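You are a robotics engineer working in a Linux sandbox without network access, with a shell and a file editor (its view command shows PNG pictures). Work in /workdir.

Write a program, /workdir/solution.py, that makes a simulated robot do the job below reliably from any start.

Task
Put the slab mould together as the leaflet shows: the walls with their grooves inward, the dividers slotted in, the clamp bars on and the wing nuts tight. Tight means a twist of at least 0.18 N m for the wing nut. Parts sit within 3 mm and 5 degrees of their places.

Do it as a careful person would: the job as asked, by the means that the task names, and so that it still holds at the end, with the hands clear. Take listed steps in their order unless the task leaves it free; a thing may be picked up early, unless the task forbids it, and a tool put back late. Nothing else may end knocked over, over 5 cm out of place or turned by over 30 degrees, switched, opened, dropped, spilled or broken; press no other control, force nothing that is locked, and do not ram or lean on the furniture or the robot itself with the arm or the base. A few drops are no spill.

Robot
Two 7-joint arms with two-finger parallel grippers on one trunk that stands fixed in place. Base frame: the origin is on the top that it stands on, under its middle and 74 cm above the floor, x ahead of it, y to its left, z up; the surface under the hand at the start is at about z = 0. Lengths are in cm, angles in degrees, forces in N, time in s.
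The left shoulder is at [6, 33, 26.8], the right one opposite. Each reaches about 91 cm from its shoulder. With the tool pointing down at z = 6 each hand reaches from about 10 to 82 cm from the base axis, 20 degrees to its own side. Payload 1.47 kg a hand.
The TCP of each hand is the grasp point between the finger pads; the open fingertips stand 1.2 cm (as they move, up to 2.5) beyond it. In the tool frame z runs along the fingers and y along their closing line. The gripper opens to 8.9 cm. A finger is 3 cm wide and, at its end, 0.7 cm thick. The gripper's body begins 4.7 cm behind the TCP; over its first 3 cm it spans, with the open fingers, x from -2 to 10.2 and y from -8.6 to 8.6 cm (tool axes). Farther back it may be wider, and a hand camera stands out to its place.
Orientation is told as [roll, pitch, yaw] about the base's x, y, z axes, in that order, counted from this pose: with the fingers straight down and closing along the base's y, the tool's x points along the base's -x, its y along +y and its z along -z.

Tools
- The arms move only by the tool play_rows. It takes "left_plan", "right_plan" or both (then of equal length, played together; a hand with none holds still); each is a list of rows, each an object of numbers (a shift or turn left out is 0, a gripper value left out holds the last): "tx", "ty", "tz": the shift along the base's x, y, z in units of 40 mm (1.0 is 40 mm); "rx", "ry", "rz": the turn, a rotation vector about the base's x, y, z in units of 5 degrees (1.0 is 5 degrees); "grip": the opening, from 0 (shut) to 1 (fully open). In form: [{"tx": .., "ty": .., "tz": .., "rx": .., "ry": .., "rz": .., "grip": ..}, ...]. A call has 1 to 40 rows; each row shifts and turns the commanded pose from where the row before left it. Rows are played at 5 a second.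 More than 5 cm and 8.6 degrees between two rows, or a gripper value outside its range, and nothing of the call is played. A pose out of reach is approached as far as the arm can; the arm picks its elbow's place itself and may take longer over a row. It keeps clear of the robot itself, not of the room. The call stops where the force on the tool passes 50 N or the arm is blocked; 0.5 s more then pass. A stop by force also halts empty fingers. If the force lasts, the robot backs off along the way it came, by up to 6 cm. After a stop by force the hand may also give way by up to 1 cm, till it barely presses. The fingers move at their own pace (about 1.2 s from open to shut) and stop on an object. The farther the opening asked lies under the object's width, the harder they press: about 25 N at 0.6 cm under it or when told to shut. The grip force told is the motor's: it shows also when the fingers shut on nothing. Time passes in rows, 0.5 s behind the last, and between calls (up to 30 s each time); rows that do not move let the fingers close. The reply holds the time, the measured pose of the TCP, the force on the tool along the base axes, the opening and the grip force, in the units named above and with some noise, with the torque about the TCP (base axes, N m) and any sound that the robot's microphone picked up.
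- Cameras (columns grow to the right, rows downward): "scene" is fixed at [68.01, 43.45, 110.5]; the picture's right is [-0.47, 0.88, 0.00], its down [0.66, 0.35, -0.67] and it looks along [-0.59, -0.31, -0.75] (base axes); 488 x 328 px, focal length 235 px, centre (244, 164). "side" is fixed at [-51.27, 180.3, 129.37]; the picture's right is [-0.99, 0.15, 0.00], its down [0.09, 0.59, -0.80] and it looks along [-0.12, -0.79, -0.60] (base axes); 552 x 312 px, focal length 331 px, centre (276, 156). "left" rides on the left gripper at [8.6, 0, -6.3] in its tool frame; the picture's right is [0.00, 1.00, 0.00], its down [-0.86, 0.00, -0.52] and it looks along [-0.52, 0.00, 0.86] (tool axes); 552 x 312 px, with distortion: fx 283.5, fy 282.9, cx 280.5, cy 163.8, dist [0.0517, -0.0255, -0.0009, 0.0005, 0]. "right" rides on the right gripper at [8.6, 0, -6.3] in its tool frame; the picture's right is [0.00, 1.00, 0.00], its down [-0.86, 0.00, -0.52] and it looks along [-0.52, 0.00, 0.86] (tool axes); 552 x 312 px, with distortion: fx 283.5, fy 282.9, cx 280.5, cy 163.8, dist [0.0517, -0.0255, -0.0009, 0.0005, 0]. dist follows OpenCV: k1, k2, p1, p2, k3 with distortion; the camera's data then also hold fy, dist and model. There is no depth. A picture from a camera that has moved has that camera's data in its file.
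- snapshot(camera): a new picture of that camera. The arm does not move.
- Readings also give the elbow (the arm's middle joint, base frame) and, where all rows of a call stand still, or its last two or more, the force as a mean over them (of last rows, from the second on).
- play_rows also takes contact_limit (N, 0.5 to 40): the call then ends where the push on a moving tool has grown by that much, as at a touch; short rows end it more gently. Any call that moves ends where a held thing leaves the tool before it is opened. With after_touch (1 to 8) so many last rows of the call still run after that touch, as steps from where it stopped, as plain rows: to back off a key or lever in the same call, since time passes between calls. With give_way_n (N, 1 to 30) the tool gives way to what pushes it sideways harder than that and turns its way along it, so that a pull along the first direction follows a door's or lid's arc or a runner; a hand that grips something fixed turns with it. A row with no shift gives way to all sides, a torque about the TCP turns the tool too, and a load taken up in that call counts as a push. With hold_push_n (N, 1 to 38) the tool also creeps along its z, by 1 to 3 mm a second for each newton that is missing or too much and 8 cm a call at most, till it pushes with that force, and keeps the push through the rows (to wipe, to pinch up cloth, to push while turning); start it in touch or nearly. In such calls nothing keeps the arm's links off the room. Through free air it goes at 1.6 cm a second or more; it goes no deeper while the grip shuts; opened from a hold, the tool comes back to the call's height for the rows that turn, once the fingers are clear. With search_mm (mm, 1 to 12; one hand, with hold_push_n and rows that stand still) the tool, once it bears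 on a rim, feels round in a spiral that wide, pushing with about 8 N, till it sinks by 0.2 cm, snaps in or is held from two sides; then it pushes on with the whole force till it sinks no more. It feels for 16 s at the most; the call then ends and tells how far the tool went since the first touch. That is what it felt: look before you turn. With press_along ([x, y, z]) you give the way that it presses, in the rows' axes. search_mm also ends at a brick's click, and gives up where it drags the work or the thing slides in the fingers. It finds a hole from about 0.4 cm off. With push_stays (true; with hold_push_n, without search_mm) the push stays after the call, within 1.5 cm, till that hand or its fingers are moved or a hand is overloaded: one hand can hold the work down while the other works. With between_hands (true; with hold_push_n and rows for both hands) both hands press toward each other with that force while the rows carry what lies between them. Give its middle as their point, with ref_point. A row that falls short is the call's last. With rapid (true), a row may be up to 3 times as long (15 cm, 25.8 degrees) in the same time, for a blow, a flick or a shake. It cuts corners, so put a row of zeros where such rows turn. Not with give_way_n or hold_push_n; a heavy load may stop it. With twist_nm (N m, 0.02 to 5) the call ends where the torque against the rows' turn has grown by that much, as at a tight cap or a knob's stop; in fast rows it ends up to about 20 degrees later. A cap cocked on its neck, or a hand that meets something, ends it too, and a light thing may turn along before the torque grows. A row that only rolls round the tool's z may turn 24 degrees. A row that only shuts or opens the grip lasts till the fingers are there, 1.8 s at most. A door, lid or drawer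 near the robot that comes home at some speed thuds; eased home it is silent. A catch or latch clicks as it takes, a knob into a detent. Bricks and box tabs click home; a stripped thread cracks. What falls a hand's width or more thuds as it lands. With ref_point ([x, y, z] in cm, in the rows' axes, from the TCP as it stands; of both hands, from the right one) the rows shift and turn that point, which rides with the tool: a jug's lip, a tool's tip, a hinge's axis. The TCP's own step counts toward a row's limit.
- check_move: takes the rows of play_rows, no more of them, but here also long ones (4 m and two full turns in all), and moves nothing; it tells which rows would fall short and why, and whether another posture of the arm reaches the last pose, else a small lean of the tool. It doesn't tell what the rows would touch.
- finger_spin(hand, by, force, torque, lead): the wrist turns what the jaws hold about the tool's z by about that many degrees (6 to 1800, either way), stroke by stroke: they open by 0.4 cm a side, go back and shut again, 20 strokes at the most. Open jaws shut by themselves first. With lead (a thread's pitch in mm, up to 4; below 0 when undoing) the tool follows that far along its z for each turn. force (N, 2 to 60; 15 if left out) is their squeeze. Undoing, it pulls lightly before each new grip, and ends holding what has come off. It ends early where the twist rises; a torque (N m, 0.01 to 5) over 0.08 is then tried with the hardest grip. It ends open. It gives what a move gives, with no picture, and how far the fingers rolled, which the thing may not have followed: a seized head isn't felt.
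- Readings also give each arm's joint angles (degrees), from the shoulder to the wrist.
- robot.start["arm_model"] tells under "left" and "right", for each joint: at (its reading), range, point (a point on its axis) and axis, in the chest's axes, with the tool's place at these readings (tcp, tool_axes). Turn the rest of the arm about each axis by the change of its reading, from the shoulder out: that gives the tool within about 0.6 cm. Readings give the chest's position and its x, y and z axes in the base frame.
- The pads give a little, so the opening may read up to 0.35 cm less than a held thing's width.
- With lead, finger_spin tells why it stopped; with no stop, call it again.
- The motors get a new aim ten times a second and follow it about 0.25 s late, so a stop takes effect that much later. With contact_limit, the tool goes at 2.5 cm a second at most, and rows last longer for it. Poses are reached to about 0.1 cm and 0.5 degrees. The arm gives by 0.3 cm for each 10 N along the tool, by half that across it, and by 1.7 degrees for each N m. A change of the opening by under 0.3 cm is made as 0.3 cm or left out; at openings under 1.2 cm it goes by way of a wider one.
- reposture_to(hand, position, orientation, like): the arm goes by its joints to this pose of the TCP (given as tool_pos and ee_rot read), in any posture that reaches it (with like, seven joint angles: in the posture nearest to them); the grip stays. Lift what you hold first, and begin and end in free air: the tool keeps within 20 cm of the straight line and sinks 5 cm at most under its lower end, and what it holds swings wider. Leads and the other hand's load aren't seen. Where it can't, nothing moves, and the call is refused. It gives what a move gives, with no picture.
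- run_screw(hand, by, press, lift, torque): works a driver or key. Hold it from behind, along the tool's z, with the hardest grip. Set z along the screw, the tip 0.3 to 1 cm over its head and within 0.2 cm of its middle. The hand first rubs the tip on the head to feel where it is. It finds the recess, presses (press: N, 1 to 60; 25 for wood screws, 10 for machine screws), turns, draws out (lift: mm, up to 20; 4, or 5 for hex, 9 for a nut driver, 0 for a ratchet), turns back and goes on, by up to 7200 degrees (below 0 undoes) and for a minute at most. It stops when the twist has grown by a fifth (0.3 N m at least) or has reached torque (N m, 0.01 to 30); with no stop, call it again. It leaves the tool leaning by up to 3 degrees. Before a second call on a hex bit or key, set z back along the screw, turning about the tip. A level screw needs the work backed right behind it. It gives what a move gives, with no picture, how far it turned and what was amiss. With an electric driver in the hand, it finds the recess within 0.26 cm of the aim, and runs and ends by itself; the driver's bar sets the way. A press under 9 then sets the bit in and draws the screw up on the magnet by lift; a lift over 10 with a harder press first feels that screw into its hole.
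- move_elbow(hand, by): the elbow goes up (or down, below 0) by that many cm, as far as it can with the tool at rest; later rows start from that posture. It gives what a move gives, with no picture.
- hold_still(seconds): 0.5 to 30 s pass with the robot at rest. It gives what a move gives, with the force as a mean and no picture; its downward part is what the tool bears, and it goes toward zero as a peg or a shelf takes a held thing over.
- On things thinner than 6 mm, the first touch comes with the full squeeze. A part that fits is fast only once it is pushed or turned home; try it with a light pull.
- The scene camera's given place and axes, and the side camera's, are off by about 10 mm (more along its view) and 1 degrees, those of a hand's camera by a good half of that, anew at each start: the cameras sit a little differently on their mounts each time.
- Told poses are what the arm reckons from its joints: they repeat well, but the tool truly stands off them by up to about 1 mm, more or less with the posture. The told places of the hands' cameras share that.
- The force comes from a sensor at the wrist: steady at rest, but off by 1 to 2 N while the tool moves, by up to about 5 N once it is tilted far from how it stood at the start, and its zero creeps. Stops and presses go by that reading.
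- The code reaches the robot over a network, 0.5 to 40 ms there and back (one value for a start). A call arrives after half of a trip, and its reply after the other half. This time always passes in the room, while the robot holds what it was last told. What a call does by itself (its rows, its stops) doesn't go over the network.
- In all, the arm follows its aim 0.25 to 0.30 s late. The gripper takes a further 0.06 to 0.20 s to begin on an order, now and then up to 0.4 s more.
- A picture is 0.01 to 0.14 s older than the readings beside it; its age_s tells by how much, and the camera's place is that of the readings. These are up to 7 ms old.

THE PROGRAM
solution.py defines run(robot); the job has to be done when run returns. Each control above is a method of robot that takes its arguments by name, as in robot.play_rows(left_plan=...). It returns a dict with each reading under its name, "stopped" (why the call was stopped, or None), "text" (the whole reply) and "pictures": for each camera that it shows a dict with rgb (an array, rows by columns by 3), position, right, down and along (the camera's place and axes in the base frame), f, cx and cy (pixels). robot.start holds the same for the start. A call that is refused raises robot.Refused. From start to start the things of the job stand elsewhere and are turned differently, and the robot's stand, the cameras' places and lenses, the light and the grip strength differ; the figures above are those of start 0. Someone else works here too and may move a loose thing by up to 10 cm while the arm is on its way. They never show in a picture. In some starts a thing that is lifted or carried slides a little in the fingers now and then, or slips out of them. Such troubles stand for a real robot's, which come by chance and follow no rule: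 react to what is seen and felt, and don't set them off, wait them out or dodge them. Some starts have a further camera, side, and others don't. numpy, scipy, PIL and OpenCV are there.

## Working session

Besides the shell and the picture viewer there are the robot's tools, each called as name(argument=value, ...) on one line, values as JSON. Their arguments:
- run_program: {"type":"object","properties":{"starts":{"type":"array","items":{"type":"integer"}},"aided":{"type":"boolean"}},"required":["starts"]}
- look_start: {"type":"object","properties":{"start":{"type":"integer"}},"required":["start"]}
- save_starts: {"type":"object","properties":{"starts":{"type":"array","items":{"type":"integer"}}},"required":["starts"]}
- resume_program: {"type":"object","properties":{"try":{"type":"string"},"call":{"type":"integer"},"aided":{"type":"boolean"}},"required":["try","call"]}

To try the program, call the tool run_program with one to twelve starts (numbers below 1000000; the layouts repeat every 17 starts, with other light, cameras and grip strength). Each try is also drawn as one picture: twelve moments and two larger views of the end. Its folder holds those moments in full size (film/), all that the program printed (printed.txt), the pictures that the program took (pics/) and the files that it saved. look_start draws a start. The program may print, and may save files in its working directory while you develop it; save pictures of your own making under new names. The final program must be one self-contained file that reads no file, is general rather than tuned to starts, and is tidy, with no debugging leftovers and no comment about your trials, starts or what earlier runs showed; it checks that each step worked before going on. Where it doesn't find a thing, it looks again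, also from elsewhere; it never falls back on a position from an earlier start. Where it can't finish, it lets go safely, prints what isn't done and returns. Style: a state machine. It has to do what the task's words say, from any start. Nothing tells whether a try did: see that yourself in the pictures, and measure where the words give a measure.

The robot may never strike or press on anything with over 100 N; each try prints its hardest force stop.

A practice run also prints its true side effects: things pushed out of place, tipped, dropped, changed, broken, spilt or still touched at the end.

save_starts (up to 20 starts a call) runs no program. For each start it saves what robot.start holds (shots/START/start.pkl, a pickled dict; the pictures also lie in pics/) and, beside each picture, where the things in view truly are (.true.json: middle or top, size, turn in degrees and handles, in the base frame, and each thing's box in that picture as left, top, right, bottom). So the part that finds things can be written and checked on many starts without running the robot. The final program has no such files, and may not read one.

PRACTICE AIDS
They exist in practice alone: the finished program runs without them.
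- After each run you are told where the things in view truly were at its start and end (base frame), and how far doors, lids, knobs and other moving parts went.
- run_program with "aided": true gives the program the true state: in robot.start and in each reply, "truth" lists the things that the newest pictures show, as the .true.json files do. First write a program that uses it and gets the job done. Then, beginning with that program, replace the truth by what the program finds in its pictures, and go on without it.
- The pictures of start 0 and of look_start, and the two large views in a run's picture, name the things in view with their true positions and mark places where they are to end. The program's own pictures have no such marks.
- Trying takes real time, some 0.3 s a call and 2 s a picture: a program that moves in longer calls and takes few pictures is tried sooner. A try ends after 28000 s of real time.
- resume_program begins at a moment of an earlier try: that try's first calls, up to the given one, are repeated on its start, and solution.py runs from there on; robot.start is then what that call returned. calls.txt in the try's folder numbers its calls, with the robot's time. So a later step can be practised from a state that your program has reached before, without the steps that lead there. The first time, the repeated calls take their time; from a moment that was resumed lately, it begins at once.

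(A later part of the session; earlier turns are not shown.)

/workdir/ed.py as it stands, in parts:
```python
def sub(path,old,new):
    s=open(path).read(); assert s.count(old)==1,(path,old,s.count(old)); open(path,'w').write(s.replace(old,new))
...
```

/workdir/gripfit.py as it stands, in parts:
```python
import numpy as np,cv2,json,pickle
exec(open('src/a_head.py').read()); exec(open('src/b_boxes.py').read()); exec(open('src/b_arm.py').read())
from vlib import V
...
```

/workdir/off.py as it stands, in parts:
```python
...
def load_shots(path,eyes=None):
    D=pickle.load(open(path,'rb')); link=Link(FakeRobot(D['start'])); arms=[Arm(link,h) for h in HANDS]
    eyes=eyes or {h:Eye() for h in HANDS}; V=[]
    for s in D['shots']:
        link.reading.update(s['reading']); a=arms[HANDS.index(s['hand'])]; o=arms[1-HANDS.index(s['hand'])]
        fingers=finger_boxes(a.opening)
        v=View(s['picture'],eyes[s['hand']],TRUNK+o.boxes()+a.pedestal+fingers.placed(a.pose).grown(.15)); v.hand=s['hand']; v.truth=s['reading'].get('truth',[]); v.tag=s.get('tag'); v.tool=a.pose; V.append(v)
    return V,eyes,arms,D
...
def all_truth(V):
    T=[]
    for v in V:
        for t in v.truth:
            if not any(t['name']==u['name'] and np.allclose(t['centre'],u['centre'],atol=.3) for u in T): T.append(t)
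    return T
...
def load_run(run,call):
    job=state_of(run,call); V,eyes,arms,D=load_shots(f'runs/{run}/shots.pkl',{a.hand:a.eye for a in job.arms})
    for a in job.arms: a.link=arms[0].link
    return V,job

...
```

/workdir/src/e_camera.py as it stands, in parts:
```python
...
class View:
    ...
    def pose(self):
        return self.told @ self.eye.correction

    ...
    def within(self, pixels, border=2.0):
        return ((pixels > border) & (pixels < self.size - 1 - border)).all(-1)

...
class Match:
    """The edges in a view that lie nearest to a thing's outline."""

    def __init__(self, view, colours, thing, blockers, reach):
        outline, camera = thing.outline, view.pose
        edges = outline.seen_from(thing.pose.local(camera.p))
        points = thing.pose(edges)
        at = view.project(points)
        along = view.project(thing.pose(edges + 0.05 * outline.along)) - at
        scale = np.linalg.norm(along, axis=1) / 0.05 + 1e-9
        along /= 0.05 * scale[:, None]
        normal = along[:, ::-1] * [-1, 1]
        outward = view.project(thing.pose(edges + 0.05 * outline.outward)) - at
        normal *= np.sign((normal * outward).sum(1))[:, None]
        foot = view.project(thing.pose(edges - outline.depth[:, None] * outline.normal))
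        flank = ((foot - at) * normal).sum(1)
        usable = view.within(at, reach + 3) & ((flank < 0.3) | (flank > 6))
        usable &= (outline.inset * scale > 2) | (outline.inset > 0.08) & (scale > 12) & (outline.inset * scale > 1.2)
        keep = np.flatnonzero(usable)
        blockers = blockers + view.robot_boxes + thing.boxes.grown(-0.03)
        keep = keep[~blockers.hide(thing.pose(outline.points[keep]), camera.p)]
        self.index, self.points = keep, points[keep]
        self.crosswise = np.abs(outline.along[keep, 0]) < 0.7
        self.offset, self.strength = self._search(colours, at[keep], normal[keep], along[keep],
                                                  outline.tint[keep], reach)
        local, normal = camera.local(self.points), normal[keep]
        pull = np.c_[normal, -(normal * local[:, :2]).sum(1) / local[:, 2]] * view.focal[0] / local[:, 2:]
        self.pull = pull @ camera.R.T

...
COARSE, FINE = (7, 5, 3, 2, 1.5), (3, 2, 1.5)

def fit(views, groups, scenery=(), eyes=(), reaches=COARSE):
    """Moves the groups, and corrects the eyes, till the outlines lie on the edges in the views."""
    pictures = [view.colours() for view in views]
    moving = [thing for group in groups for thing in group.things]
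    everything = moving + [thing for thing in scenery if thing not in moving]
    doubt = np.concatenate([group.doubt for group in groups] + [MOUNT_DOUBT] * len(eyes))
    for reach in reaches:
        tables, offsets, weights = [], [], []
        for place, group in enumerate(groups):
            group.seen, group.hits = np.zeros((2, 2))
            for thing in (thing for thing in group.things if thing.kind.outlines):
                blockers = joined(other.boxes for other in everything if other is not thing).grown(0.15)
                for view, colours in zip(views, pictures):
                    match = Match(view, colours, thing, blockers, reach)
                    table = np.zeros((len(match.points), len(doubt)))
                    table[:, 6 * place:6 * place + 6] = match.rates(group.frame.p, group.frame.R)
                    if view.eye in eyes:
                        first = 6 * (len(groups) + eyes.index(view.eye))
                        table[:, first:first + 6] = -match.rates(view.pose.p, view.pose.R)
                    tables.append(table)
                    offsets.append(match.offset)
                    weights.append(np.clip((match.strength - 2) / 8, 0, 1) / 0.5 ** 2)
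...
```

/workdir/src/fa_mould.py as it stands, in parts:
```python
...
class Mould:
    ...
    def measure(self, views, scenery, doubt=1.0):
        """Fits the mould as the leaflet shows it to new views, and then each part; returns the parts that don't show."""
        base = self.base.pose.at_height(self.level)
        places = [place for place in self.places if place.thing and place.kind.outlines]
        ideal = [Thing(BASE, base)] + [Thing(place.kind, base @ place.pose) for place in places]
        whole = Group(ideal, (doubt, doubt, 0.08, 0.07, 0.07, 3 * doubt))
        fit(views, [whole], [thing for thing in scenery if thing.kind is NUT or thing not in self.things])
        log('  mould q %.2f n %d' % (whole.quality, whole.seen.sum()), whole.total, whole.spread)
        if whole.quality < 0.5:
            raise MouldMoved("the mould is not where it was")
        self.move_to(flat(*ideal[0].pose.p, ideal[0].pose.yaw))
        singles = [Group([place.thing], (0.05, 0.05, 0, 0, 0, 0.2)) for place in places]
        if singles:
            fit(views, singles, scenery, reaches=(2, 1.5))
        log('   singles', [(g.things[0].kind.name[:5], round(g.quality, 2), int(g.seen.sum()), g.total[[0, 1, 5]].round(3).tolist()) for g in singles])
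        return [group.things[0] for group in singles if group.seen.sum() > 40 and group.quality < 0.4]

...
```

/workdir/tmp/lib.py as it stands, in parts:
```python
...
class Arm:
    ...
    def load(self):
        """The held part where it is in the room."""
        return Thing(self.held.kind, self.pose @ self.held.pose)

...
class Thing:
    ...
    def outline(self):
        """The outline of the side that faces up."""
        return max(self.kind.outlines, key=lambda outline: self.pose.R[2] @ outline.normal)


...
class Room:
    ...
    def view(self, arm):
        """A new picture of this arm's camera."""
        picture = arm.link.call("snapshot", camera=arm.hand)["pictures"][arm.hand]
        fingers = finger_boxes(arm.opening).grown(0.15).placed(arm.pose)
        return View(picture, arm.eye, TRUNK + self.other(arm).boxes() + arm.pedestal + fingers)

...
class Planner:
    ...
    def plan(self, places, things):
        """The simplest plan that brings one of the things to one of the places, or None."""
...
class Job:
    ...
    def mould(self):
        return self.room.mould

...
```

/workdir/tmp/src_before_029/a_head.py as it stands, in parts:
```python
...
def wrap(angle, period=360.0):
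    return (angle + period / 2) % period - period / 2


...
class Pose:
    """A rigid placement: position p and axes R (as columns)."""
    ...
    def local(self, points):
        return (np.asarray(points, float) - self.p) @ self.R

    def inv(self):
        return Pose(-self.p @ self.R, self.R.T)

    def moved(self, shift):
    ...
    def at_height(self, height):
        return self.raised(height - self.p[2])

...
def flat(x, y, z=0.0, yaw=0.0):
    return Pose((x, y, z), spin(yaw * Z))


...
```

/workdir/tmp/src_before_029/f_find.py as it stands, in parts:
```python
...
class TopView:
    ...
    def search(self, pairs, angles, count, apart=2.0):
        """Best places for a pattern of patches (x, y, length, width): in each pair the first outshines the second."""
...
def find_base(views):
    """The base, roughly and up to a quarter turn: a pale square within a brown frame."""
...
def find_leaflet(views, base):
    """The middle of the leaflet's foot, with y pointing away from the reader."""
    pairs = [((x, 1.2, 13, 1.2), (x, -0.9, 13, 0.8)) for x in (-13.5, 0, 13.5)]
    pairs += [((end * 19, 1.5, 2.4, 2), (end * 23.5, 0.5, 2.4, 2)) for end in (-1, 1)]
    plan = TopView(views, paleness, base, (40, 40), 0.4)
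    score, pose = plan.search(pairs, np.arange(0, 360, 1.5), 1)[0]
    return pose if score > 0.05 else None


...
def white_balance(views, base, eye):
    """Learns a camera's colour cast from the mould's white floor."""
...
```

```bash
cd /workdir && sed -n 330,640p src/h_job.py; cat devlog.py stop.py exp5.py build.sh
```

```text
        self.setbacks += 1
        arm.release(arm.opening + 2)
        return self.search_near if self.setbacks <= SETBACKS_PER_PART else self.give_up

    # ------------------------------------------------------------ putting it in its place

    @property
    def target(self):
        return self.mould.target(self.hold.place, self.hold.turn)

    @property
    def foot(self):
        """Height of the held part's foot over the base's."""
        return self.hold.arm.load.pose.p[2] - self.mould.base.pose.p[2]

    def aim(self, height, aside=(0, 0, 0)):
        """The tool's pose that holds the part over its place, with its foot at a height; aside is x, y and yaw."""
        part = self.target.at_height(self.mould.base.pose.p[2] + height) @ flat(aside[0], aside[1], 0, aside[2])
        return part @ self.hold.arm.held.pose.inv()

    def measure(self, doubt):
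        """One view shows both the held part and the mould; tells whether the part was made out."""
        arm = self.hold.arm
        view, load = self.room.view(arm), arm.load
        seen = load.kind is NUT or refit(load, [view], (doubt, 0.1, 0, 0, 0, 0.3), Pose(arm.pose.p, load.pose.R))
        arm.held.pose = arm.pose.inv() @ load.pose
        self.mould.measure([view], self.room.things + [load], doubt)
        return seen

    def line_up(self):
        """Brings the part over its place, levels it, and then lines it up by sight."""
        arm, place = self.hold.arm, self.hold.place
        self.room.park(self.room.other(arm))
        self.room.go(arm, self.aim(OVER_STUDS))
        arm.straighten()
        seen = self.measure(1.0)
        self.set_level()
        self.room.go(arm, self.aim(OVER_STUDS))
        arm.straighten()
        arm.line(self.aim(place.entry + 0.8))
        for doubt in (0.15 if seen else 1.0, 0.15):
            arm.settle(self.aim(place.entry + 0.5))
            self.measure(doubt)
            log('  line up', arm.pose.gap(self.aim(place.entry + 0.5)))
        return self.seat

    def set_level(self):
        """Sets the part down on a rest for a moment: that levels it in the fingers, and tells its height."""
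        arm, place, base = self.hold.arm, self.hold.place, self.mould.base.pose
        hand, obstacles = gripper_boxes(arm.opening), self.room.obstacles(arm)
        for rest in place.rests:
            tool = self.aim(rest[2]).moved(base.R @ (rest - place.pose.p) * [1, 1, 0])
            above = tool.raised(OVER_STUDS - rest[2])
            if all(self.room.gap(arm, via, hand, obstacles, 8) > 0.3 for via in (tool, above)):
                break
        self.room.go(arm, above)
        arm.line(tool.raised(max(place.entry - rest[2], 0) + (2.5 if place.kind is NUT else 2)))
        touched = arm.feel((rest[2] - 1 - self.foot) * Z, limit=3 if place.kind is NUT else 7, step=0.12)
        log('  rest', touched, rest, round(self.foot - rest[2], 3), arm.wrench())
        rested = touched and self.foot < rest[2] + 1.5
        if rested:
            load = arm.load.pose
            level = load.turned(math.degrees(load.R[2, 0]) * load.R[:, 1], arm.pose(1.5 * Z))
            arm.held.pose = arm.pose.inv() @ level.at_height(base.p[2] + rest[2])
        arm.line(above)
        if not rested:
            raise Trouble(f"the {place.kind.name} did not meet the mould as it should")

    def seat(self):
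        """Lowers the part very gently, a little to one side each time that it stands on a rim.

        After a miss the tries are spread more widely; a wing nut that misses again is laid down and taken anew.
        """
        arm, place, misses = self.hold.arm, self.hold.place, self.plan.misses
        pecks, limit = (NUT_PECKS, 2.0) if place.kind is NUT else (PECKS, 1.0)
        if misses:
            spread = (1 + misses / 2) * np.array([0.17, 0.17, 0] if place.kind is NUT else [0.08, 0.08, 0.3])
            pecks = pecks[:1] + list(spread * self.room.chance.normal(size=(14, 3)))
        for aside in pecks:
            arm.settle(self.aim(place.entry + 0.3, aside))
            log('   peck', np.round(aside, 2), self.target.local(arm.load.pose.p), round(wrap(arm.load.pose.yaw - self.target.yaw), 2))
            arm.feel((place.entry - 0.45 - self.foot) * Z, limit=limit, step=0.06)
            log('     at', round(self.foot - place.entry, 2), self.target.local(arm.load.pose.p))
            if self.foot < place.entry - 0.3 and self.press_home():
                self.plan.thing.pose = self.target.at_height(self.mould.base.pose.p[2] + place.home)
                return self.run_down if place.kind is NUT else self.let_go
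            arm.play(rows_between(arm.pose, arm.pose.raised(place.entry + 0.3 - self.foot), 0.5))
        self.plan.misses += 1
        if place.kind is NUT and misses:
            self.plan.spot = self.planner.laying_pose(arm, self.plan.thing)
        raise Trouble(f"the {place.kind.name} did not go in")

    def press_home(self):
        """Slides the part down in its guides, with a nudge where it catches; tells whether it is seated."""
        arm, place = self.hold.arm, self.hold.place
        axes, last = self.target.R[:, :2], np.zeros(2)
        for nudge in np.array(NUDGES):
            if nudge.any():
                arm.play([row(0.25 * Z), row(axes @ (nudge - last))])
                last = nudge
            arm.feel((place.home - 0.3 - self.foot) * Z, limit=4.5)
            log('   pressed', nudge, round(self.foot - place.home, 2), [w @ self.target.R for w in arm.wrench()])
            if self.foot < place.home + 0.15:
                return True
        return False

    def let_go(self):
        """Lets go of the part, and presses its far end down."""
        arm, place, grip = self.hold.arm, self.hold.place, self.hold.grip
        place.thing, self.unchecked = Thing(place.kind, self.target), True
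        arm.set_opening(grip.opening)
        arm.line(arm.pose.raised(5))
        far = -np.sign(grip.pose.p[0]) * place.kind.length
        if abs(self.press(place.thing, far * np.array([0.3, 0.15, 0]), 12)) > 0.3:
            place.thing, self.unchecked = None, False
            raise Missing(f"the {place.kind.name} is not down in its place", place.kind, self.target.p)
        return self.check_part

    def check_part(self):
        """Checks from above that the part is in its place."""
        arm, place = self.hold.arm, self.hold.place
        self.unchecked = False
        self.room.go(arm, (place.thing.pose @ self.hold.grip.pose).backed(7))
        arm.set_opening(FULL_OPEN)
        astray = self.mould.measure([self.room.view(arm)], self.room.things)
        log(*['     %s %s %.2f\n' % (p.kind.name, (self.mould.base.pose.inv() @ p.thing.pose).p - p.pose.p, wrap((self.mould.base.pose.inv() @ p.thing.pose).yaw - p.pose.yaw, 180)) for p in self.mould.places if p.thing])
        if place.thing in astray:
            place.thing = None
            raise Missing(f"the {place.kind.name} does not sit in its place", place.kind, self.target.p)
        self.setbacks = 0
        return self.choose

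    def press(self, thing, spots, force):
        """Presses on a part with shut fingers, at the first spot in reach; returns by how much it stands too high."""
        arm, start = self.hold.arm, self.hold.arm.pose
        tips = [Pose(thing.pose((spot, 0, thing.kind.height)), start.R) for spot in spots]
        tools = [tip.backed(finger_reach(0)).raised(1.5 * abs(start.R[2, 0])) for tip in tips]
        hand, obstacles = gripper_boxes(0), self.room.obstacles(arm)
        tool = next((tool for tool in tools if self.room.gap(arm, tool.raised(1), hand, obstacles, 4) > 0.5), tools[-1])
        arm.shut()
        arm.follow([tool.at_height(start.p[2]), tool.raised(1.6)])
        arm.feel(-2.4 * Z, limit=force, step=0.2)
        excess = arm.pose.p[2] - tool.p[2]
        log('  press', thing.kind.name, thing.pose.local(tool.p), round(excess, 3), arm.read('contact_force'))
        arm.line(tool.at_height(start.p[2]))
        return excess

    # ------------------------------------------------------------ the wing nuts

    def reach_nut(self, place, nut):
        """Brings open fingers down round a wing nut that is on its stud."""
        puts = self.planner.puts([place], nut)
        if not puts:
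            raise Trouble("no hand can turn the wing nut")
        self.plan = Plan(nut, puts[:1])
        arm = self.hold.arm
        self.room.park(self.room.other(arm))
        arm.set_opening(STROKE_OPENING)
        self.room.go(arm, self.stroke_pose.raised(STROKE_LIFT))
        arm.straighten()
        self.mould.measure([self.room.view(arm)], self.room.things)
        arm.line(self.stroke_pose.raised(1.5))
        if arm.feel(self.stroke_pose.p - arm.pose.p, step=0.3):
            raise Trouble("the fingers met something at the wing nut")

    def swept(self, yaw):
        """How many degrees into a stroke a wing nut's yaw lies."""
        return wrap(self.target.yaw - yaw - 100) + 100

    @property
    def stroke_pose(self):
        """The tool's pose on the wing nut, as early in a stroke as its wings allow."""
        nut = self.plan.thing.pose
        angle = wrap(self.swept(nut.yaw) - 80, 180) + 80
        return self.target.at_height(nut.p[2] + 0.1).turned(-angle * Z) @ self.hold.grip.pose

    def regrip(self):
        """Opens the fingers, rolls back and takes the wings anew."""
        arm, start = self.hold.arm, self.stroke_pose
        arm.held = None
        back = self.swept(arm.pose.yaw + 180) - self.swept(start.yaw + 180)
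        arm.play([row(opening=STROKE_OPENING)] + roll_rows(back, 22.5))
        arm.play(rows_between(arm.pose, start) + [row(opening=0)])
        log('  regrip', round(self.swept(start.yaw + 180)), arm.opening, arm.pose.gap(start), arm.read('contact_force'), arm.link.reading['clock'])
        if not self.hold.grip.fits(arm.opening):
            arm.release(STROKE_OPENING, STROKE_LIFT)
            self.hold.place.thing = None
            raise Missing("the fingers missed the wing nut on its stud", NUT, start.p)

    def turn_nut(self, angle, step, **limit):
        """Screws the wing nut on by an angle, or to the end of the stroke; tells whether it was stopped early."""
        arm, nut = self.hold.arm, self.plan.thing
        if arm.held or arm.opening > 1 or self.swept(arm.pose.yaw + 180) > STROKE_END - 15:
            self.regrip()
        before = self.swept(arm.pose.yaw + 180)
        stopped = arm.play(roll_rows(-min(angle, STROKE_END - before), step), **limit)
        turned = self.swept(arm.pose.yaw + 180) - before
        nut.pose = flat(*self.target.p[:2], nut.pose.p[2] - THREAD_PITCH * turned / 360, arm.pose.yaw + 180)
        log('   turned', round(turned, 1), bool(stopped), 'deg %.0f' % ((self.target.p[2] - nut.pose.p[2]) * 3600), arm.read('contact_force'), arm.read('wrist_torque'), arm.opening, said(arm.link.reading['text']))
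        return stopped is not None

    def nut_gap(self):
        """How far the wing nut is over the bar, as a touch on its wings tells."""
        self.hold.arm.release(STROKE_OPENING, 3)
        return self.press(Thing(NUT, self.target), [0], 3)

    def run_down(self):
        """Spins the wing nut down to just over the bar, for one tight nut alone would tip the bar up."""
        nut, place = self.plan.thing, self.hold.place
        for _ in range(16):
            left = (nut.pose.p[2] - self.target.p[2]) / THREAD_PITCH * 360 - SLACK
            if left < 10 or self.turn_nut(left, 22.5, twist_nm=0.2):
                break
        if abs(self.nut_gap()) > 0.3:
            raise Missing("the wing nut has not gone down its stud", NUT, nut.middle)
        place.thing, self.setbacks = nut, 0
        return self.choose

    def tighten(self):
        """Turns the next wing nut till it meets the bar, then step by step till it bears the twist of a tight one."""
        place = self.mould.untried[0]
        self.reach_nut(place, place.thing)
        arm = self.hold.arm
        idle = arm.twist(2)
        for _ in range(6):
            if self.turn_nut(180, 5, twist_nm=0.15):
                break
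        for _ in range(40):
            self.turn_nut(4, 2)
            twist = arm.read("wrist_torque")[2] - idle
            twist = arm.twist(6) - idle if twist > TIGHT - 0.12 else twist
            log('    twist', round(twist, 3), round(idle, 3))
            if twist > TIGHT:
                arm.release(STROKE_OPENING, STROKE_LIFT)
                del self.mould.untried[0]
                self.setbacks = 0
                return self.choose
        arm.release(STROKE_OPENING, STROKE_LIFT)
        raise Trouble("the wing nut does not get tight")

    # ------------------------------------------------------------ setbacks and the end

    def setback(self, state, trouble):
        """The state to go on with after a trouble."""
        print(f"Setback: {trouble}.")
        self.setbacks += 1
        self.all_setbacks += 1
        if state in (self.give_up, self.finish):
            return None
        if self.setbacks > SETBACKS_PER_PART or self.all_setbacks > SETBACKS_IN_ALL:
            return self.give_up
        if state in (self.look_around, self.calibrate):
            return self.look_around
        if isinstance(trouble, MouldMoved) or state == self.find_mould:
            return self.find_mould
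        if isinstance(trouble, Missing):
            self.sought = trouble.kind, trouble.point
            return self.search_near
        if state in (self.hover, self.pick_up):
            self.planner.failed_picks.append(self.plan.thing.pose @ self.hold.grip.pose)
        return self.regroup

    def regroup(self):
        """Lifts the hands clear, and takes the job up again."""
        for arm in self.arms:
            self.room.back_out(arm)
        if self.unchecked:
            return self.check_part
        return self.carry if any(arm.held for arm in self.arms) else self.choose

    def give_up(self):
        """Lays down what a hand still holds."""
        for arm in self.arms:
            if arm.held:
                with contextlib.suppress(Trouble):
                    self.room.go(arm, (self.plan.thing.pose @ arm.held.pose.inv()).raised(3))
                arm.feel(-arm.pose.p[2] * Z, step=0.3)
                arm.release(arm.opening + 1.5)
        return self.finish

    def finish(self):
        """Takes the hands away, and tells what isn't done."""
        places = self.mould.places if self.mould else [place for step in leaflet_steps() for place in step]
        left = [place.kind.name for place in places if not place.thing]
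        left += ["tightening the wing nuts"] if not self.mould or self.mould.untried else []
        print("Not done: " + ", ".join(left) + "." if left else "The mould is put together.")
        for arm in self.arms:
            with contextlib.suppress(Trouble):
                self.room.park(arm)
        return None


def run(robot):
    job = Job(robot)
    state = job.look_around
    while state:
        try:
            state = state()
        except Trouble as trouble:
            state = job.setback(state, trouble)


# ================= dev only
import pickle, time
np.set_printoptions(precision=3,suppress=True,linewidth=200)
OUT=open('out.txt','w')
def log(*a): print(*a,file=OUT,flush=True)
def st(tag,a): log(tag,a.hand,a.pose.p,a.read('ee_rot'),a.read('joint angles'),'F',a.read('contact_force'),'T',a.read('wrist_torque'),'w',a.opening,a.read('grasp_force'))
SHOTS=[]; TAG=['']
_view=Room.view
def _v(self,arm):
    v=_view(self,arm); r=arm.link.reading
    SHOTS.append(dict(hand=arm.hand,tag=TAG[0],picture=r['pictures'][arm.hand],reading={k:x for k,x in r.items() if k not in('pictures','text')})); v.number=len(SHOTS)-1
    return v
Room.view=_v
_ti=Trouble.__init__
def _t(self,*a): log('   TROUBLE',*a); Exception.__init__(self,*a)
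Trouble.__init__=_t
_rep=Arm.reposture
def _r(self,goal): log('   reposture',self.hand,self.read('joint angles')); _rep(self,goal)
Arm.reposture=_r
def dump(robot): pickle.dump(dict(shots=SHOTS,start={k:v for k,v in robot.start.items() if k!='pictures'}),open('shots.pkl','wb'))
_arr=Arm.follow
def _a(self,path,step=3.0):
    j=self.read('joint angles'); goal=path[-1]
    try: _arr(self,path,step)
    except Trouble:
        log('     from',j,'goal',goal.p,self.chain.solve(goal,True)); st('     at',self); log('     ',said(self.link.reading['text'])); raise
Arm.follow=_a
import io, base64, zlib
CALLS=[0]
_call=Link.call
def _c(self,name,**k):
    r=_call(self,name,**k); CALLS[0]+=1; return r
Link.call=_c
def _named():
    d={k:v for k,v in globals().items() if isinstance(v,(type,Kind)) and getattr(v,'__module__','')==Kind.__module__}
    return d
class _P(pickle.Pickler):
    def persistent_id(s,o):
        if isinstance(o,Link): return 'link'
        if isinstance(o,View): return 'view'
        return s.names.get(id(o))
def save_state(job,state):
    f=io.BytesIO(); p=_P(f); p.names={id(v):k for k,v in _named().items()}; job.reading={k:x for k,x in job.arms[0].link.reading.items() if k not in('pictures','text','truth')}; p.dump((job,state.__name__))
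    STATES[CALLS[0]]=base64.b64encode(zlib.compress(f.getvalue())).decode()
STATES={}
def load_state(robot,text):
    link=Link(robot)
    class U(pickle.Unpickler):
        def persistent_load(s,k): return link if k=='link' else None if k=='view' else globals()[k]
    job,name=U(io.BytesIO(zlib.decompress(base64.b64decode(text)))).load()
    job.views=[]
    return job,getattr(job,name)
def dump(robot):
    pickle.dump(dict(shots=SHOTS,start={k:v for k,v in robot.start.items() if k!='pictures'}),open('shots.pkl','wb'))
    pickle.dump(STATES,open('states.pkl','wb'))
RESUME=None
JOB=[None]
def STOP(job,state): return False
_ls=load_state
def load_state(robot,text):
    job,state=_ls(robot,text)
    for t in job.room.things+([job.plan.thing] if job.plan else []): t.views=[v for v in t.views if v]
    upgrade(job)
    return job,state
def said(t): return ' | '.join(l for l in t.split('\n') if not l.startswith(('left_','right_','chest','clock')) and 'joints allow' not in l)[:400]

def upgrade(job):
    room=job.room
    room.__dict__.setdefault('chance',np.random.default_rng(0))
    for a in job.arms: a.__dict__.setdefault('balked',False); c=functools.partial(Boxes.column,*a.chain.shoulder[:2]); a.stem=c(6.4,0,1.5)+c(5,0,33)
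    m=room.mould
    if m:
        m.__dict__.setdefault('untried',[m.steps[-1][c] for c in (0,3,1,2)]*2)
        for p in m.places: p.home=THREAD_TOP if p.kind is NUT else p.pose.p[2]
    job.__dict__.setdefault('unchecked',False)
    if job.plan: job.plan.__dict__.setdefault('misses',0)
    if m:
        for p,q in zip(m.places,[q for s in leaflet_steps() for q in s]): p.rests=q.rests
    if 'other_work' not in room.__dict__:
        f=room.fixtures; foot=Pose(f.centres[2],f.axes[2])@Pose((0,-29.75,-75))
        room.fixtures=leaflet_boxes(foot)+wall_boxes(foot)+Boxes(f.centres[3:],f.axes[3:],f.halves[3:]); room.other_work=leaflet_boxes(foot,36,120)
        parts=[t for t in room.loose if t.kind in (ONE_SLOT,TWO_SLOT)]
        if parts: room.other_work+=Holder(parts,job.bench,21.5,1.75).beyond

_T0=time.time()
def STOP(job,state): return time.time()-_T0>5400 or job.all_setbacks>12

def run(robot):
    if RESUME: CALLS[0]=RESUME[0]; job,state=load_state(robot,RESUME[1])
    else: job=Job(robot); state=job.look_around
    t0=time.time(); JOB[0]=job
    try:
        while state:
            save_state(job,state)
            TAG[0]=state.__name__; log('==',state.__name__,'call',CALLS[0],'real',round(time.time()-t0),'clock',job.arms[0].link.reading['clock'],'shot',len(SHOTS))
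            if STOP(job,state): break
            try: state=state()
            except Trouble as trouble: state=job.setback(state,trouble)
        log('end',round(time.time()-t0),len(SHOTS),'setbacks',job.all_setbacks)
    except Exception:
        import traceback; log(traceback.format_exc()); print(traceback.format_exc())
    finally: dump(robot)
#!/bin/bash
# usage: build.sh [extra dev files]; without extras: the final program (log lines stripped)
cd /workdir
if [ $# -eq 0 ]; then cat src/*.py | grep -v '^\s*log(' > solution.py; else cat src/*.py "$@" > solution.py; fi
cat src/*.py > tmp/lib.py
```

```bash
cd /workdir && cat ed.py off.py t40.py res.sh lg.sh; grep -m3 -A6 "did not arrive" runs/029_start35/out.txt | cut -c1-420; cat src/f_nuts.py
```

```text
def sub(path,old,new):
    s=open(path).read(); assert s.count(old)==1,(path,old,s.count(old)); open(path,'w').write(s.replace(old,new))
def between(path,a,b,new):
    s=open(path).read(); assert s.count(a)==1,(a,s.count(a)); i=s.index(a); j=s.index(b,i+1) if b else len(s); open(path,'w').write(s[:i]+new+s[j:])
import sys,json,glob,os,pickle,time
exec(open('/workdir/tmp/lib.py').read())
log=print
from montage import montage
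np.set_printoptions(precision=3,suppress=True,linewidth=200)
CAM=Pose([8.64,0,-6.24],np.c_[[0,1,0],[-.8552,0,-.5182],[-.5182,0,.8552]])
def load_view(png,eye,opening=8.87):
    j=json.load(open(png[:-4]+'.json')); j['rgb']=cv2.imread(png)[...,::-1].copy()
    v=View(j,eye,Boxes()); v.robot_boxes=gripper_boxes(opening).placed(v.told@CAM.inv()).grown(.2); v.name=os.path.basename(png); return v
def draw(v,things,k=2,reach=1.5,gamma=.8,others=()):
    im=cv2.resize(((v.rgb[...,::-1]/255.)**gamma*255).astype(np.uint8),None,fx=k,fy=k,interpolation=cv2.INTER_CUBIC)
    c=v.colours()
    for t in things:
        m=Match(v,c,t,joined(o.boxes for o in list(things)+list(others) if o is not t).grown(.15),reach)
        for p,h in zip(v.project(m.points),m.hits):
            cv2.circle(im,tuple(((p+.5)*k-.5).round().astype(int)),1 if k>2 else 0,(0,255,0) if h else (0,0,255),-1)
    return im
def edge_report(views,thing,others=()):
    """mean outward offset in cm for every straight edge"""
    o=thing.outline; key=np.round(np.c_[o.outward,(o.points*o.outward).sum(1),o.points[:,2]],2); acc={}
    for v in views:
        m=Match(v,v.colours(),thing,joined(x.boxes for x in others if x is not thing).grown(.15),2)
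        rate=(m.pull*(o.outward[m.index]@thing.pose.R.T)).sum(1)
        for i,d,r,s in zip(m.index,m.offset,rate,m.strength):
            if s>3: acc.setdefault(tuple(key[i]),[]).append((d/r,d))
    for k,a in sorted(acc.items()):
        a=np.array(a)
        if len(a)>8: print('  n',np.array(k[:2]),'at',k[3],'z',k[4],'N',len(a),'cm %.3f px %.2f mad %.2f'%(np.median(a[:,0]),np.median(a[:,1]),np.median(abs(a[:,1]-np.median(a[:,1])))))
class FakeRobot:
    def __init__(s,start): s.start=start
def load_shots(path,eyes=None):
    D=pickle.load(open(path,'rb')); link=Link(FakeRobot(D['start'])); arms=[Arm(link,h) for h in HANDS]
    eyes=eyes or {h:Eye() for h in HANDS}; V=[]
    for s in D['shots']:
        link.reading.update(s['reading']); a=arms[HANDS.index(s['hand'])]; o=arms[1-HANDS.index(s['hand'])]
        fingers=finger_boxes(a.opening)
        v=View(s['picture'],eyes[s['hand']],TRUNK+o.boxes()+a.pedestal+fingers.placed(a.pose).grown(.15)); v.hand=s['hand']; v.truth=s['reading'].get('truth',[]); v.tag=s.get('tag'); v.tool=a.pose; V.append(v)
    return V,eyes,arms,D
def gray(a,k=1):
    lo,hi=np.percentile(a,[.2,99.9]); im=np.clip((a-lo)/(hi-lo),0,1)*255
    return cv2.resize(cv2.cvtColor(im.astype(np.uint8),cv2.COLOR_GRAY2BGR),None,fx=k,fy=k)
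def all_truth(V):
    T=[]
    for v in V:
        for t in v.truth:
            if not any(t['name']==u['name'] and np.allclose(t['centre'],u['centre'],atol=.3) for u in T): T.append(t)
    return T
import base64,zlib,io
def state_of(run,call,link=None):
    S=pickle.load(open(f'runs/{run}/states.pkl','rb'))
    class U(pickle.Unpickler):
        def persistent_load(s,k): return link if k=='link' else None if k=='view' else globals()[k]
    return U(io.BytesIO(zlib.decompress(base64.b64decode(S[call])))).load()[0]
def load_run(run,call):
    job=state_of(run,call); V,eyes,arms,D=load_shots(f'runs/{run}/shots.pkl',{a.hand:a.eye for a in job.arms})
    for a in job.arms: a.link=arms[0].link
    return V,job

def job_at(run,call):
    D=pickle.load(open(f'runs/{run}/shots.pkl','rb')); link=Link(FakeRobot(D['start'])); job=state_of(run,call,link)
    link.reading.update(getattr(job,'reading',{})); upgrade(job); return job
def put(arm,pose,opening=None):
    r=arm.link.reading; r[arm.hand+'_tool_pos']=pose.p; r[arm.hand+'_ee_rot']=Rotation.from_matrix(pose.R@TOOL_DOWN).as_euler('xyz',degrees=True); r[arm.hand+'_joint angles']=arm.chain.solve(pose,True)
    if opening is not None: r[arm.hand+'_gripper_width']=opening

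def upgrade(job):
    room=job.room
    room.__dict__.setdefault('chance',np.random.default_rng(0))
    for a in job.arms: a.__dict__.setdefault('balked',False); c=functools.partial(Boxes.column,*a.chain.shoulder[:2]); a.stem=c(6.4,0,1.5)+c(5,0,33)
    m=room.mould
    if m:
        m.__dict__.setdefault('untried',[m.steps[-1][c] for c in (0,3,1,2)]*2)
        for p in m.places: p.home=THREAD_TOP if p.kind is NUT else p.pose.p[2]
    job.__dict__.setdefault('unchecked',False)
    if job.plan: job.plan.__dict__.setdefault('misses',0)
    if m:
        for p,q in zip(m.places,[q for s in leaflet_steps() for q in s]): p.rests=q.rests
    if 'other_work' not in room.__dict__:
        f=room.fixtures; foot=Pose(f.centres[2],f.axes[2])@Pose((0,-29.75,-75))
        room.fixtures=leaflet_boxes(foot)+wall_boxes(foot)+Boxes(f.centres[3:],f.axes[3:],f.halves[3:]); room.other_work=leaflet_boxes(foot,36,120)
        parts=[t for t in room.loose if t.kind in (ONE_SLOT,TWO_SLOT)]
        if parts: room.other_work+=Holder(parts,job.bench,21.5,1.75).beyond
from off import *
runs=sorted(glob.glob('runs/02[2389]_start*'))
if len(sys.argv)>1: runs=[r for r in runs if any(r.endswith('start'+a) for a in sys.argv[1:])]
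ims=[]
for r in runs:
    V,eyes,arms,D=load_shots(r+'/shots.pkl'); T=all_truth(V); V=V[:10]
    base=find_base(V)
    for e in eyes.values(): white_balance(V,base,e)
    lf=[t for t in T if t['name']=='leaflet'][0]
    pairs = [((x, 1.2, 13, 1.2), (x, -0.9, 13, 0.8)) for x in (-13.5, 0, 13.5)]
    pairs += [((end * 19, 1.5, 2.4, 2), (end * 23.5, 0.5, 2.4, 2)) for end in (-1, 1)]
    plan = TopView(V, paleness, base, (40, 40), 0.4)
    c=plan.search(pairs, np.arange(0, 360, 1.5), 3,8)
    L=flat(*lf['centre'][:2],0,lf['yaw'] if 'yaw' in lf else lf['turn'])
    print(r[5:],' | '.join('%.2f base at %s true-local %s %.0f'%(s,p.local(base.p)[:2].round(0),L.local(p.p)[:2].round(1),wrap(p.yaw-L.yaw)) for s,p in c[:2]),flush=True)
    if len(sys.argv)>1: ims.append(gray(plan.values[::-1],2))
if ims: cv2.imwrite('tmp/m1.png',np.hstack(ims))
#!/bin/bash
# usage: res.sh RUN CALL [exp]  -> solution.py that resumes there
cd /workdir; python - "$1" "$2" <<'P'
import pickle,sys
S=pickle.load(open(f'runs/{sys.argv[1]}/states.pkl','rb')); c=int(sys.argv[2])
open('tmp/resume.py','w').write(f'\nRESUME=({c},{S[c]!r})\n')
P
./build.sh devlog.py tmp/resume.py ${3:-exp5.py}
#!/bin/bash
# compact log: lg.sh RUN [from-call] [grep -v pattern]
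sed -e 's/np.float64(\([^)]*\))/\1/g; s/array(\(\[[^]]*\]\))/\1/g; s/  */ /g; s/\[ /[/g; s/ ,/,/g; s/ \]/]/g' runs/$1/out.txt | awk -v c=${2:-0} '/^== /{on=($4>=c)} on' | grep -v -E "reposture|notches|singles|standing|^ ?$|^== carry${3:+|$3}" | cut -c1-${W:-200}
   TROUBLE the left hand did not arrive: stopped in row 8 (left hand): the force on the tool passed its limit at 52 N (the readings are from after the stop); the commanded pose is now the measured one
     from [-15.4 -50.   -0.1 108.5  -7.2 118.6 -12.5] goal [ 8.779 64.898 49.999] [-84.985 -20.598   0.     91.373   0.001 109.218   0.017]
     at left [14.77 49.28 50.3 ] [  -7.1    6.8 -145.4] [-25.4 -51.1  -8.3 109.1 -15.4 114.4  -3.3] F [-0.2 -0.4  0.6] T [ 0.02 -0.02  0.01] w 8.88 0.0
      stops so far: 1, the hardest at 52 N | stopped in row 8 (left hand): the force on the tool passed its limit at 52 N (the readings are from after the stop); the commanded pose is now the measured one
   way left winding 2.0 10
   TROUBLE the left hand did not arrive: stopped in row 3 (left hand): the force on the tool passed its limit at 58 N (the readings are from after the stop); the commanded pose is now the measured one
     from [-25.4 -51.1  -8.3 109.1 -15.4 114.4  -3.3] goal [19.356 60.344 37.312] [-63.313 -34.001   0.    123.985  -0.753  88.62   -3.648]
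     at left [15.55 49.82 49.47] [  -7.9   11.6 -144.8] [-25.7 -54.9  -7.8 114.  -16.  108.8  -1.6] F [ 0.6  0.3 -1. ] T [-0.01  0.09  0.  ] w 8.88 0.0
      stops so far: 2, the hardest at 58 N | stopped in row 3 (left hand): the force on the tool passed its limit at 58 N (the readings are from after the stop); the commanded pose is now the measured one
   way left winding 2.0 10
   TROUBLE the left hand did not arrive: stopped in row 3 (left hand): the force on the tool passed its limit at 86 N (the readings are from after the stop); the commanded pose is now the measured one
     from [-25.7 -54.9  -7.8 114.  -16.  108.8  -1.6] goal [24.319 54.807 40.452] [-48.851 -38.98    0.    122.592  -1.214  91.586  -7.829]
     at left [16.62 50.35 48.36] [  -7.2   20.9 -144.1] [-26.  -62.4  -7.9 122.4 -16.1  98.9   0.9] F [-0.9 -0.7 -3.4] T [ 0.15 -0.1  -0.02] w 8.88 0.1
      stops so far: 3, the hardest at 86 N | stopped in row 3 (left hand): the force on the tool passed its limit at 86 N (the readings are from after the stop); the commanded pose is now the measured one
   way left winding 2.0 9
   TROUBLE the left hand did not arrive: stopped in row 4 (left hand): the force on the tool passed its limit at 70 N (the readings are from after the stop); the commanded pose is now the measured one
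     from [-26.  -62.4  -7.9 122.4 -16.1  98.9   0.9] goal [22.408 52.048 38.542] [-49.835 -48.077   0.    131.053   0.65   90.429  -6.978]


# ---------------------------------------------------------------- finding wing nuts

def goldness(colours):
    red, green, blue = np.moveaxis(colours, -1, 0)
    return np.clip(((np.minimum(red, green) - blue) / (np.maximum(red, green) + 8) - 0.2) / 0.2, 0, 1)


def nearest_views(views, point, blockers, count):
    """The nearest views that show a point."""
    showing = [view for view in views if view.within(view.project(point), 10)
               and not (blockers + view.robot_boxes).hide(point[None], view.pose.p)[0]]
    return sorted(showing, key=lambda view: np.linalg.norm(point - view.pose.p))[:count]


class NutSight:
    """The brass-coloured patches around a point in some views, to be compared with a wing nut's silhouette."""

    SIDE, PITCH = 40, 0.17

    def __init__(self, views, point, blockers):
        self.views = nearest_views(views, point, blockers, 6)
        grid = np.stack(np.meshgrid(*[np.arange(self.SIDE) - (self.SIDE - 1) / 2] * 2), -1)
        self.frames, gold, trust = [], [], []
        for view in self.views:
            distance = view.pose.local(point)[2]
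            centre, scale = view.project(point), self.PITCH * view.focal[0] / distance
            pixels = centre + scale * grid
            self.frames.append((centre, scale))
            gold.append(sample(goldness(view.colours(0.4)), pixels))
            glare = cv2.dilate((view.rgb[..., :2].min(2) > 235) * np.float32(1), np.ones((3, 3)))
            clear = (0.3 * view.free_mask() + 0.7 * view.free_mask(blockers)) * (1 - glare)
            trust.append(sample(clear, pixels) * min(1, 25 / distance))
        self.gold, self.trust = np.array(gold), np.array(trust)

    def silhouettes(self, pose):
        images = np.zeros((len(self.views), 3 * self.SIDE, 3 * self.SIDE), np.float32)
        corners = pose(NUT_PIECES)
        for image, view, (centre, scale) in zip(images, self.views, self.frames):
            for piece in ((view.project(corners) - centre) / scale + self.SIDE / 2) * 3 - 0.5:
                cv2.fillConvexPoly(image, cv2.convexHull((16 * piece).round().astype(np.int32)), 1.0, shift=4)
        return np.array([cv2.resize(image, None, fx=1 / 3, fy=1 / 3, interpolation=cv2.INTER_AREA) for image in images])

    def weighed(self, images, blur):
        return np.ravel([cv2.GaussianBlur(image, (0, 0), blur) for image in images * self.trust])

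    def misfit(self, pose, blur):
        return self.weighed(self.silhouettes(pose) - self.gold, blur)

    def quality(self, pose):
        """Overlap of the silhouettes and the brass colour in and around them."""
        shapes = self.silhouettes(pose)
        near = np.array([cv2.dilate(shape, np.ones((9, 9))) for shape in shapes]) * self.trust
        return float((np.minimum(shapes, self.gold) * near).sum() / max((np.maximum(shapes, self.gold) * near).sum(), 1))

    def without_rims(self, rates, pose, blur):
        """Takes out of the rates what a soft picture could mimic: it makes the brass look thinner."""
        rims = np.array([shape - cv2.erode(shape, None) for shape in self.silhouettes(pose)])
        for alone in np.eye(len(rims), dtype=np.float32):
            rim = self.weighed(rims * alone[:, None, None], blur)
            rates = rates - np.outer(rim, rim @ rates) / (rim @ rim + 1e-3)
        return rates

    def adjust(self, start, doubt, frame=None, blurs=(3, 2, 1.2, 0.8, 0.8, 0.8)):
        """The nut's pose that fits best near a start; the doubt holds 3 shifts and 3 turns in a frame."""
        probes, total = np.array([0.08] * 3 + [4.0] * 3), np.zeros(6)
        frame = frame or flat(*start(NUT.middle), start.yaw)

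        def posed(step):
            return frame @ Pose(step[:3], spin(step[3:])) @ frame.inv() @ start

        for blur in blurs:
            misfit = self.misfit(posed(total), blur)
            rates = np.array([self.misfit(posed(total + probe), blur) - misfit for probe in np.diag(probes)]).T / probes
            if blur < 1:
                rates = self.without_rims(rates, posed(total), blur)
            stiffness = np.maximum(doubt, 1e-3) ** -2 / blur
            total -= np.linalg.solve(rates.T @ rates + np.diag(stiffness), rates.T @ misfit + stiffness * total)
        return posed(total)

    def locate(self, point, height_doubt=1.0):
        """The nut near a point, however it lies, and how well it fits."""
        def resting(middle, yaw, tilt):
            return Pose(middle, spin(yaw * Z) @ spin(tilt * X)).backed(NUT.height / 2)

        point = self.adjust(resting(point, 0, 115), (1, 1, height_doubt, 0, 0, 0), blurs=(5, 4, 4))(NUT.middle)
        starts = [resting(point, yaw, tilt) for tilt in (115, 0) for yaw in range(0, 360, 20)]
        starts = sorted(starts, key=lambda pose: np.linalg.norm(self.misfit(pose, 1.5)))[:5]
        pose = max((self.adjust(start, (1, 1, height_doubt, 12, 12, 30)) for start in starts), key=self.quality)
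        return self.quality(pose), Thing(NUT, pose)


def find_nuts(views, frame, halves, heights, scenery):
    """Wing nuts that are not yet among the scenery, the plainest first."""
    blockers = joined(thing.boxes for thing in scenery)
    peaks, found = [], []
    for height in heights:
        plan = TopView(views, goldness, frame.at_height(height), halves, 0.25, blockers.above(height))
        blobs = cv2.GaussianBlur(plan.values, (0, 0), 3) - cv2.GaussianBlur(plan.values, (0, 0), 10)
        for _ in range(10):
            _, best, _, at = cv2.minMaxLoc(blobs)
            cv2.circle(blobs, at, 9, 0.0, -1)
            peaks.append((best, plan.place(*at)))

    def is_new(point):
        return all(np.linalg.norm(nut.middle - point) > 2.2 for nut in found + list(scenery) if nut.kind is NUT)

    for strength, point in sorted(peaks, key=lambda each: -each[0])[:12]:
        if strength > 0.12 and is_new(point):
            sight = NutSight(views, point, blockers)
            if len(sight.views) >= 2:
                quality, nut = sight.locate(point)
                log('   nut? %.2f q %.2f' % (strength, quality), point, nut.middle, len(sight.views))
                if quality > 0.55 and is_new(nut.middle) and blockers.distance(nut.boxes) > -0.5:
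                    nut.views = sight.views
                    found.append(nut)
    return found
```

```bash
cd /workdir && cat > e1.py <<'E'
from ed import *
sub('src/a_head.py',"""        return Pose(-self.p @ self.R, self.R.T)
""","""        back = np.linalg.inv(self.R)
        return Pose(-back @ self.p, back)
""")
sub('src/f_find.py','''    """The middle of the leaflet's foot, with y pointing away from the reader."""''','''    """The middle of the leaflet's foot, with y pointing away from the reader; it stands just behind the base."""''')
sub('src/f_find.py',"""    score, pose = plan.search(pairs, np.arange(0, 360, 1.5), 1)[0]
    return pose if score > 0.05 else None
""","""    return next((pose for score, pose in plan.search(pairs, np.arange(0, 360, 1.5), 12, apart=5.0)
                 if score > 0.05 and np.all(np.abs(pose.local(base.p)[:2] + (0, 20)) < (22, 10))), None)
""")
sub('src/e_camera.py','''    """The edges in a view that lie nearest to a thing's outline."""

    def __init__(self, view, colours, thing, blockers, reach):''','''    """The edges in a view that lie nearest to a thing's outline.

    A narrow flank blurs with its edge, so such edges are left out: the more of them, the choosier the match.
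    """

    def __init__(self, view, colours, thing, blockers, reach, choosy=False):''')
sub('src/e_camera.py',"""        usable = view.within(at, reach + 3) & ((flank < 0.3) | (flank > 6))
""","""        usable = view.within(at, reach + 3) & ((flank < 0.3) | ((flank > 6) if choosy else (flank > 4) | (scale > 15)))
""")
sub('src/e_camera.py',"def fit(views, groups, scenery=(), eyes=(), reaches=COARSE):","def fit(views, groups, scenery=(), eyes=(), reaches=COARSE, choosy=False):")
sub('src/e_camera.py',"match = Match(view, colours, thing, blockers, reach)","match = Match(view, colours, thing, blockers, reach, choosy)")
sub('src/fa_mould.py',"thing not in self.things])\n","thing not in self.things], choosy=True)\n")
sub('src/fa_mould.py',"fit(views, singles, scenery, reaches=(2, 1.5))","fit(views, singles, scenery, reaches=(2, 1.5), choosy=True)")
E
python e1.py && ./build.sh devlog.py stop.py exp5.py && cat > t41.py <<'E'
from off import *
runs=sorted(glob.glob('runs/02[2389]_start*'))
for r in runs:
    V,eyes,arms,D=load_shots(r+'/shots.pkl'); T=all_truth(V); 
    base=find_base(V[:10])
    for e in eyes.values(): white_balance(V[:10],base,e)
    lf=[t for t in T if t['name']=='leaflet'][0]
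    L=flat(*lf['centre'][:2],0,lf['yaw'] if 'yaw' in lf else lf['turn'])
    t0=time.time(); p=find_leaflet(V[:10],base); dt=time.time()-t0
    s='%s  %s %.1f  (%.1fs)'%(r[5:],L.local(p.p)[:2].round(1),wrap(p.yaw-L.yaw),dt) if p else r+' none'
    S=sorted(pickle.load(open(r+'/states.pkl','rb')))
    try:
        V2,job=load_run(r,S[2]); n=[i for i,v in enumerate(V2) if v.tag in('look_around','calibrate')]
        p=find_leaflet([V2[i] for i in n],job.room.mould.base.pose.at_height(0))
        s+='   calibrated %s %.1f'%(L.local(p.p)[:2].round(1),wrap(p.yaw-L.yaw))
    except Exception as e: s+=' '+repr(e)
    print(s,flush=True)
E
timeout 560 python t41.py
```

```text
022_start0  [  0.3 -10. ] -0.0  (1.4s) FileNotFoundError(2, 'No such file or directory')
022_start1  [ -1.2 -10.1] -0.5  (1.0s) FileNotFoundError(2, 'No such file or directory')
022_start3  [-0.2 -9.8] 0.0  (1.2s) FileNotFoundError(2, 'No such file or directory')
022_start4  [-0.2 -9.7] -0.0  (1.1s) FileNotFoundError(2, 'No such file or directory')
022_start5  [  0.8 -10.1] -0.0  (1.4s) FileNotFoundError(2, 'No such file or directory')
022_start6  [-0.  -9.9] 0.5  (1.3s) FileNotFoundError(2, 'No such file or directory')
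022_start7  [ -0.2 -10.1] -0.5  (1.2s) FileNotFoundError(2, 'No such file or directory')
022_start8  [ 0.7 -9.9] 1.0  (1.2s) FileNotFoundError(2, 'No such file or directory')
023_start10  [ -0.  -10.1] -0.5  (1.2s) FileNotFoundError(2, 'No such file or directory')
023_start11  [ -0.2 -10.2] 0.0  (1.2s) FileNotFoundError(2, 'No such file or directory')
023_start12  [ -0.2 -10. ] 0.0  (1.2s) FileNotFoundError(2, 'No such file or directory')
023_start13  [  1.3 -10.1] -0.5  (1.2s) FileNotFoundError(2, 'No such file or directory')
023_start14  [  1.3 -10.6] -0.0  (1.3s) FileNotFoundError(2, 'No such file or directory')
023_start15  [  0.7 -10.2] -0.0  (1.1s) FileNotFoundError(2, 'No such file or directory')
023_start16  [-0.2 -9.8] 0.0  (1.2s) FileNotFoundError(2, 'No such file or directory')
023_start9  [ -0.8 -10.3] -0.0  (1.1s) FileNotFoundError(2, 'No such file or directory')
028_start17  [ 1.5 -9.8] 0.0  (1.2s) FileNotFoundError(2, 'No such file or directory')
028_start18  [ -0.1 -10.2] -0.5  (1.3s) FileNotFoundError(2, 'No such file or directory')
028_start19  [  0.8 -10.1] 0.5  (1.3s) FileNotFoundError(2, 'No such file or directory')
028_start20  [ 0.9 -9.8] 0.0  (1.1s) FileNotFoundError(2, 'No such file or directory')
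028_start21  [  0.6 -10.4] 0.0  (1.2s) FileNotFoundError(2, 'No such file or directory')
028_start22  [ -0.3 -10. ] 0.0  (1.2s) FileNotFoundError(2, 'No such file or directory')
028_start23  [ 0.6 -9.7] -1.0  (1.1s) FileNotFoundError(2, 'No such file or directory')
028_start24  [ 0.2 -9.9] -0.5  (1.2s) FileNotFoundError(2, 'No such file or directory')
028_start25  [  0.4 -10.3] -0.5  (1.2s) FileNotFoundError(2, 'No such file or directory')
028_start28  [ 0.2 -9.4] 0.0  (1.2s) FileNotFoundError(2, 'No such file or directory')
028_start30  [  0.2 -10.1] -0.5  (1.2s) FileNotFoundError(2, 'No such file or directory')
028_start33  [ 0.5 -8.5] 3.0  (1.2s) FileNotFoundError(2, 'No such file or directory')
029_start35  [ 0.5 -9.8] 1.0  (1.1s) FileNotFoundError(2, 'No such file or directory')
029_start38  [ -0.6 -10. ] 0.0  (1.2s) FileNotFoundError(2, 'No such file or directory')
029_start39  [ -0.3 -10.3] -1.5  (1.2s) FileNotFoundError(2, 'No such file or directory')
029_start42  [-0.5 -9.8] 1.0  (1.2s) FileNotFoundError(2, 'No such file or directory')
029_start43  [-0.2 -9.7] 0.0  (1.2s) FileNotFoundError(2, 'No such file or directory')
029_start44  [ -1.1 -10.3] -2.0  (0.9s) FileNotFoundError(2, 'No such file or directory')
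029_start45  [-0.3 -9.9] -0.0  (0.7s) FileNotFoundError(2, 'No such file or directory')
029_start46  [ 0.4 -9.8] -0.0  (0.7s) FileNotFoundError(2, 'No such file or directory')
029_start47  [  0.1 -10.2] 1.0  (0.8s) FileNotFoundError(2, 'No such file or directory')
029_start48  [  1.3 -10.2] -0.0  (0.8s) FileNotFoundError(2, 'No such file or directory')
029_start49  [  0.8 -10. ] 0.0  (0.7s) FileNotFoundError(2, 'No such file or directory')
029_start50  [ -1.  -10.2] 0.0  (0.8s) FileNotFoundError(2, 'No such file or directory')
```

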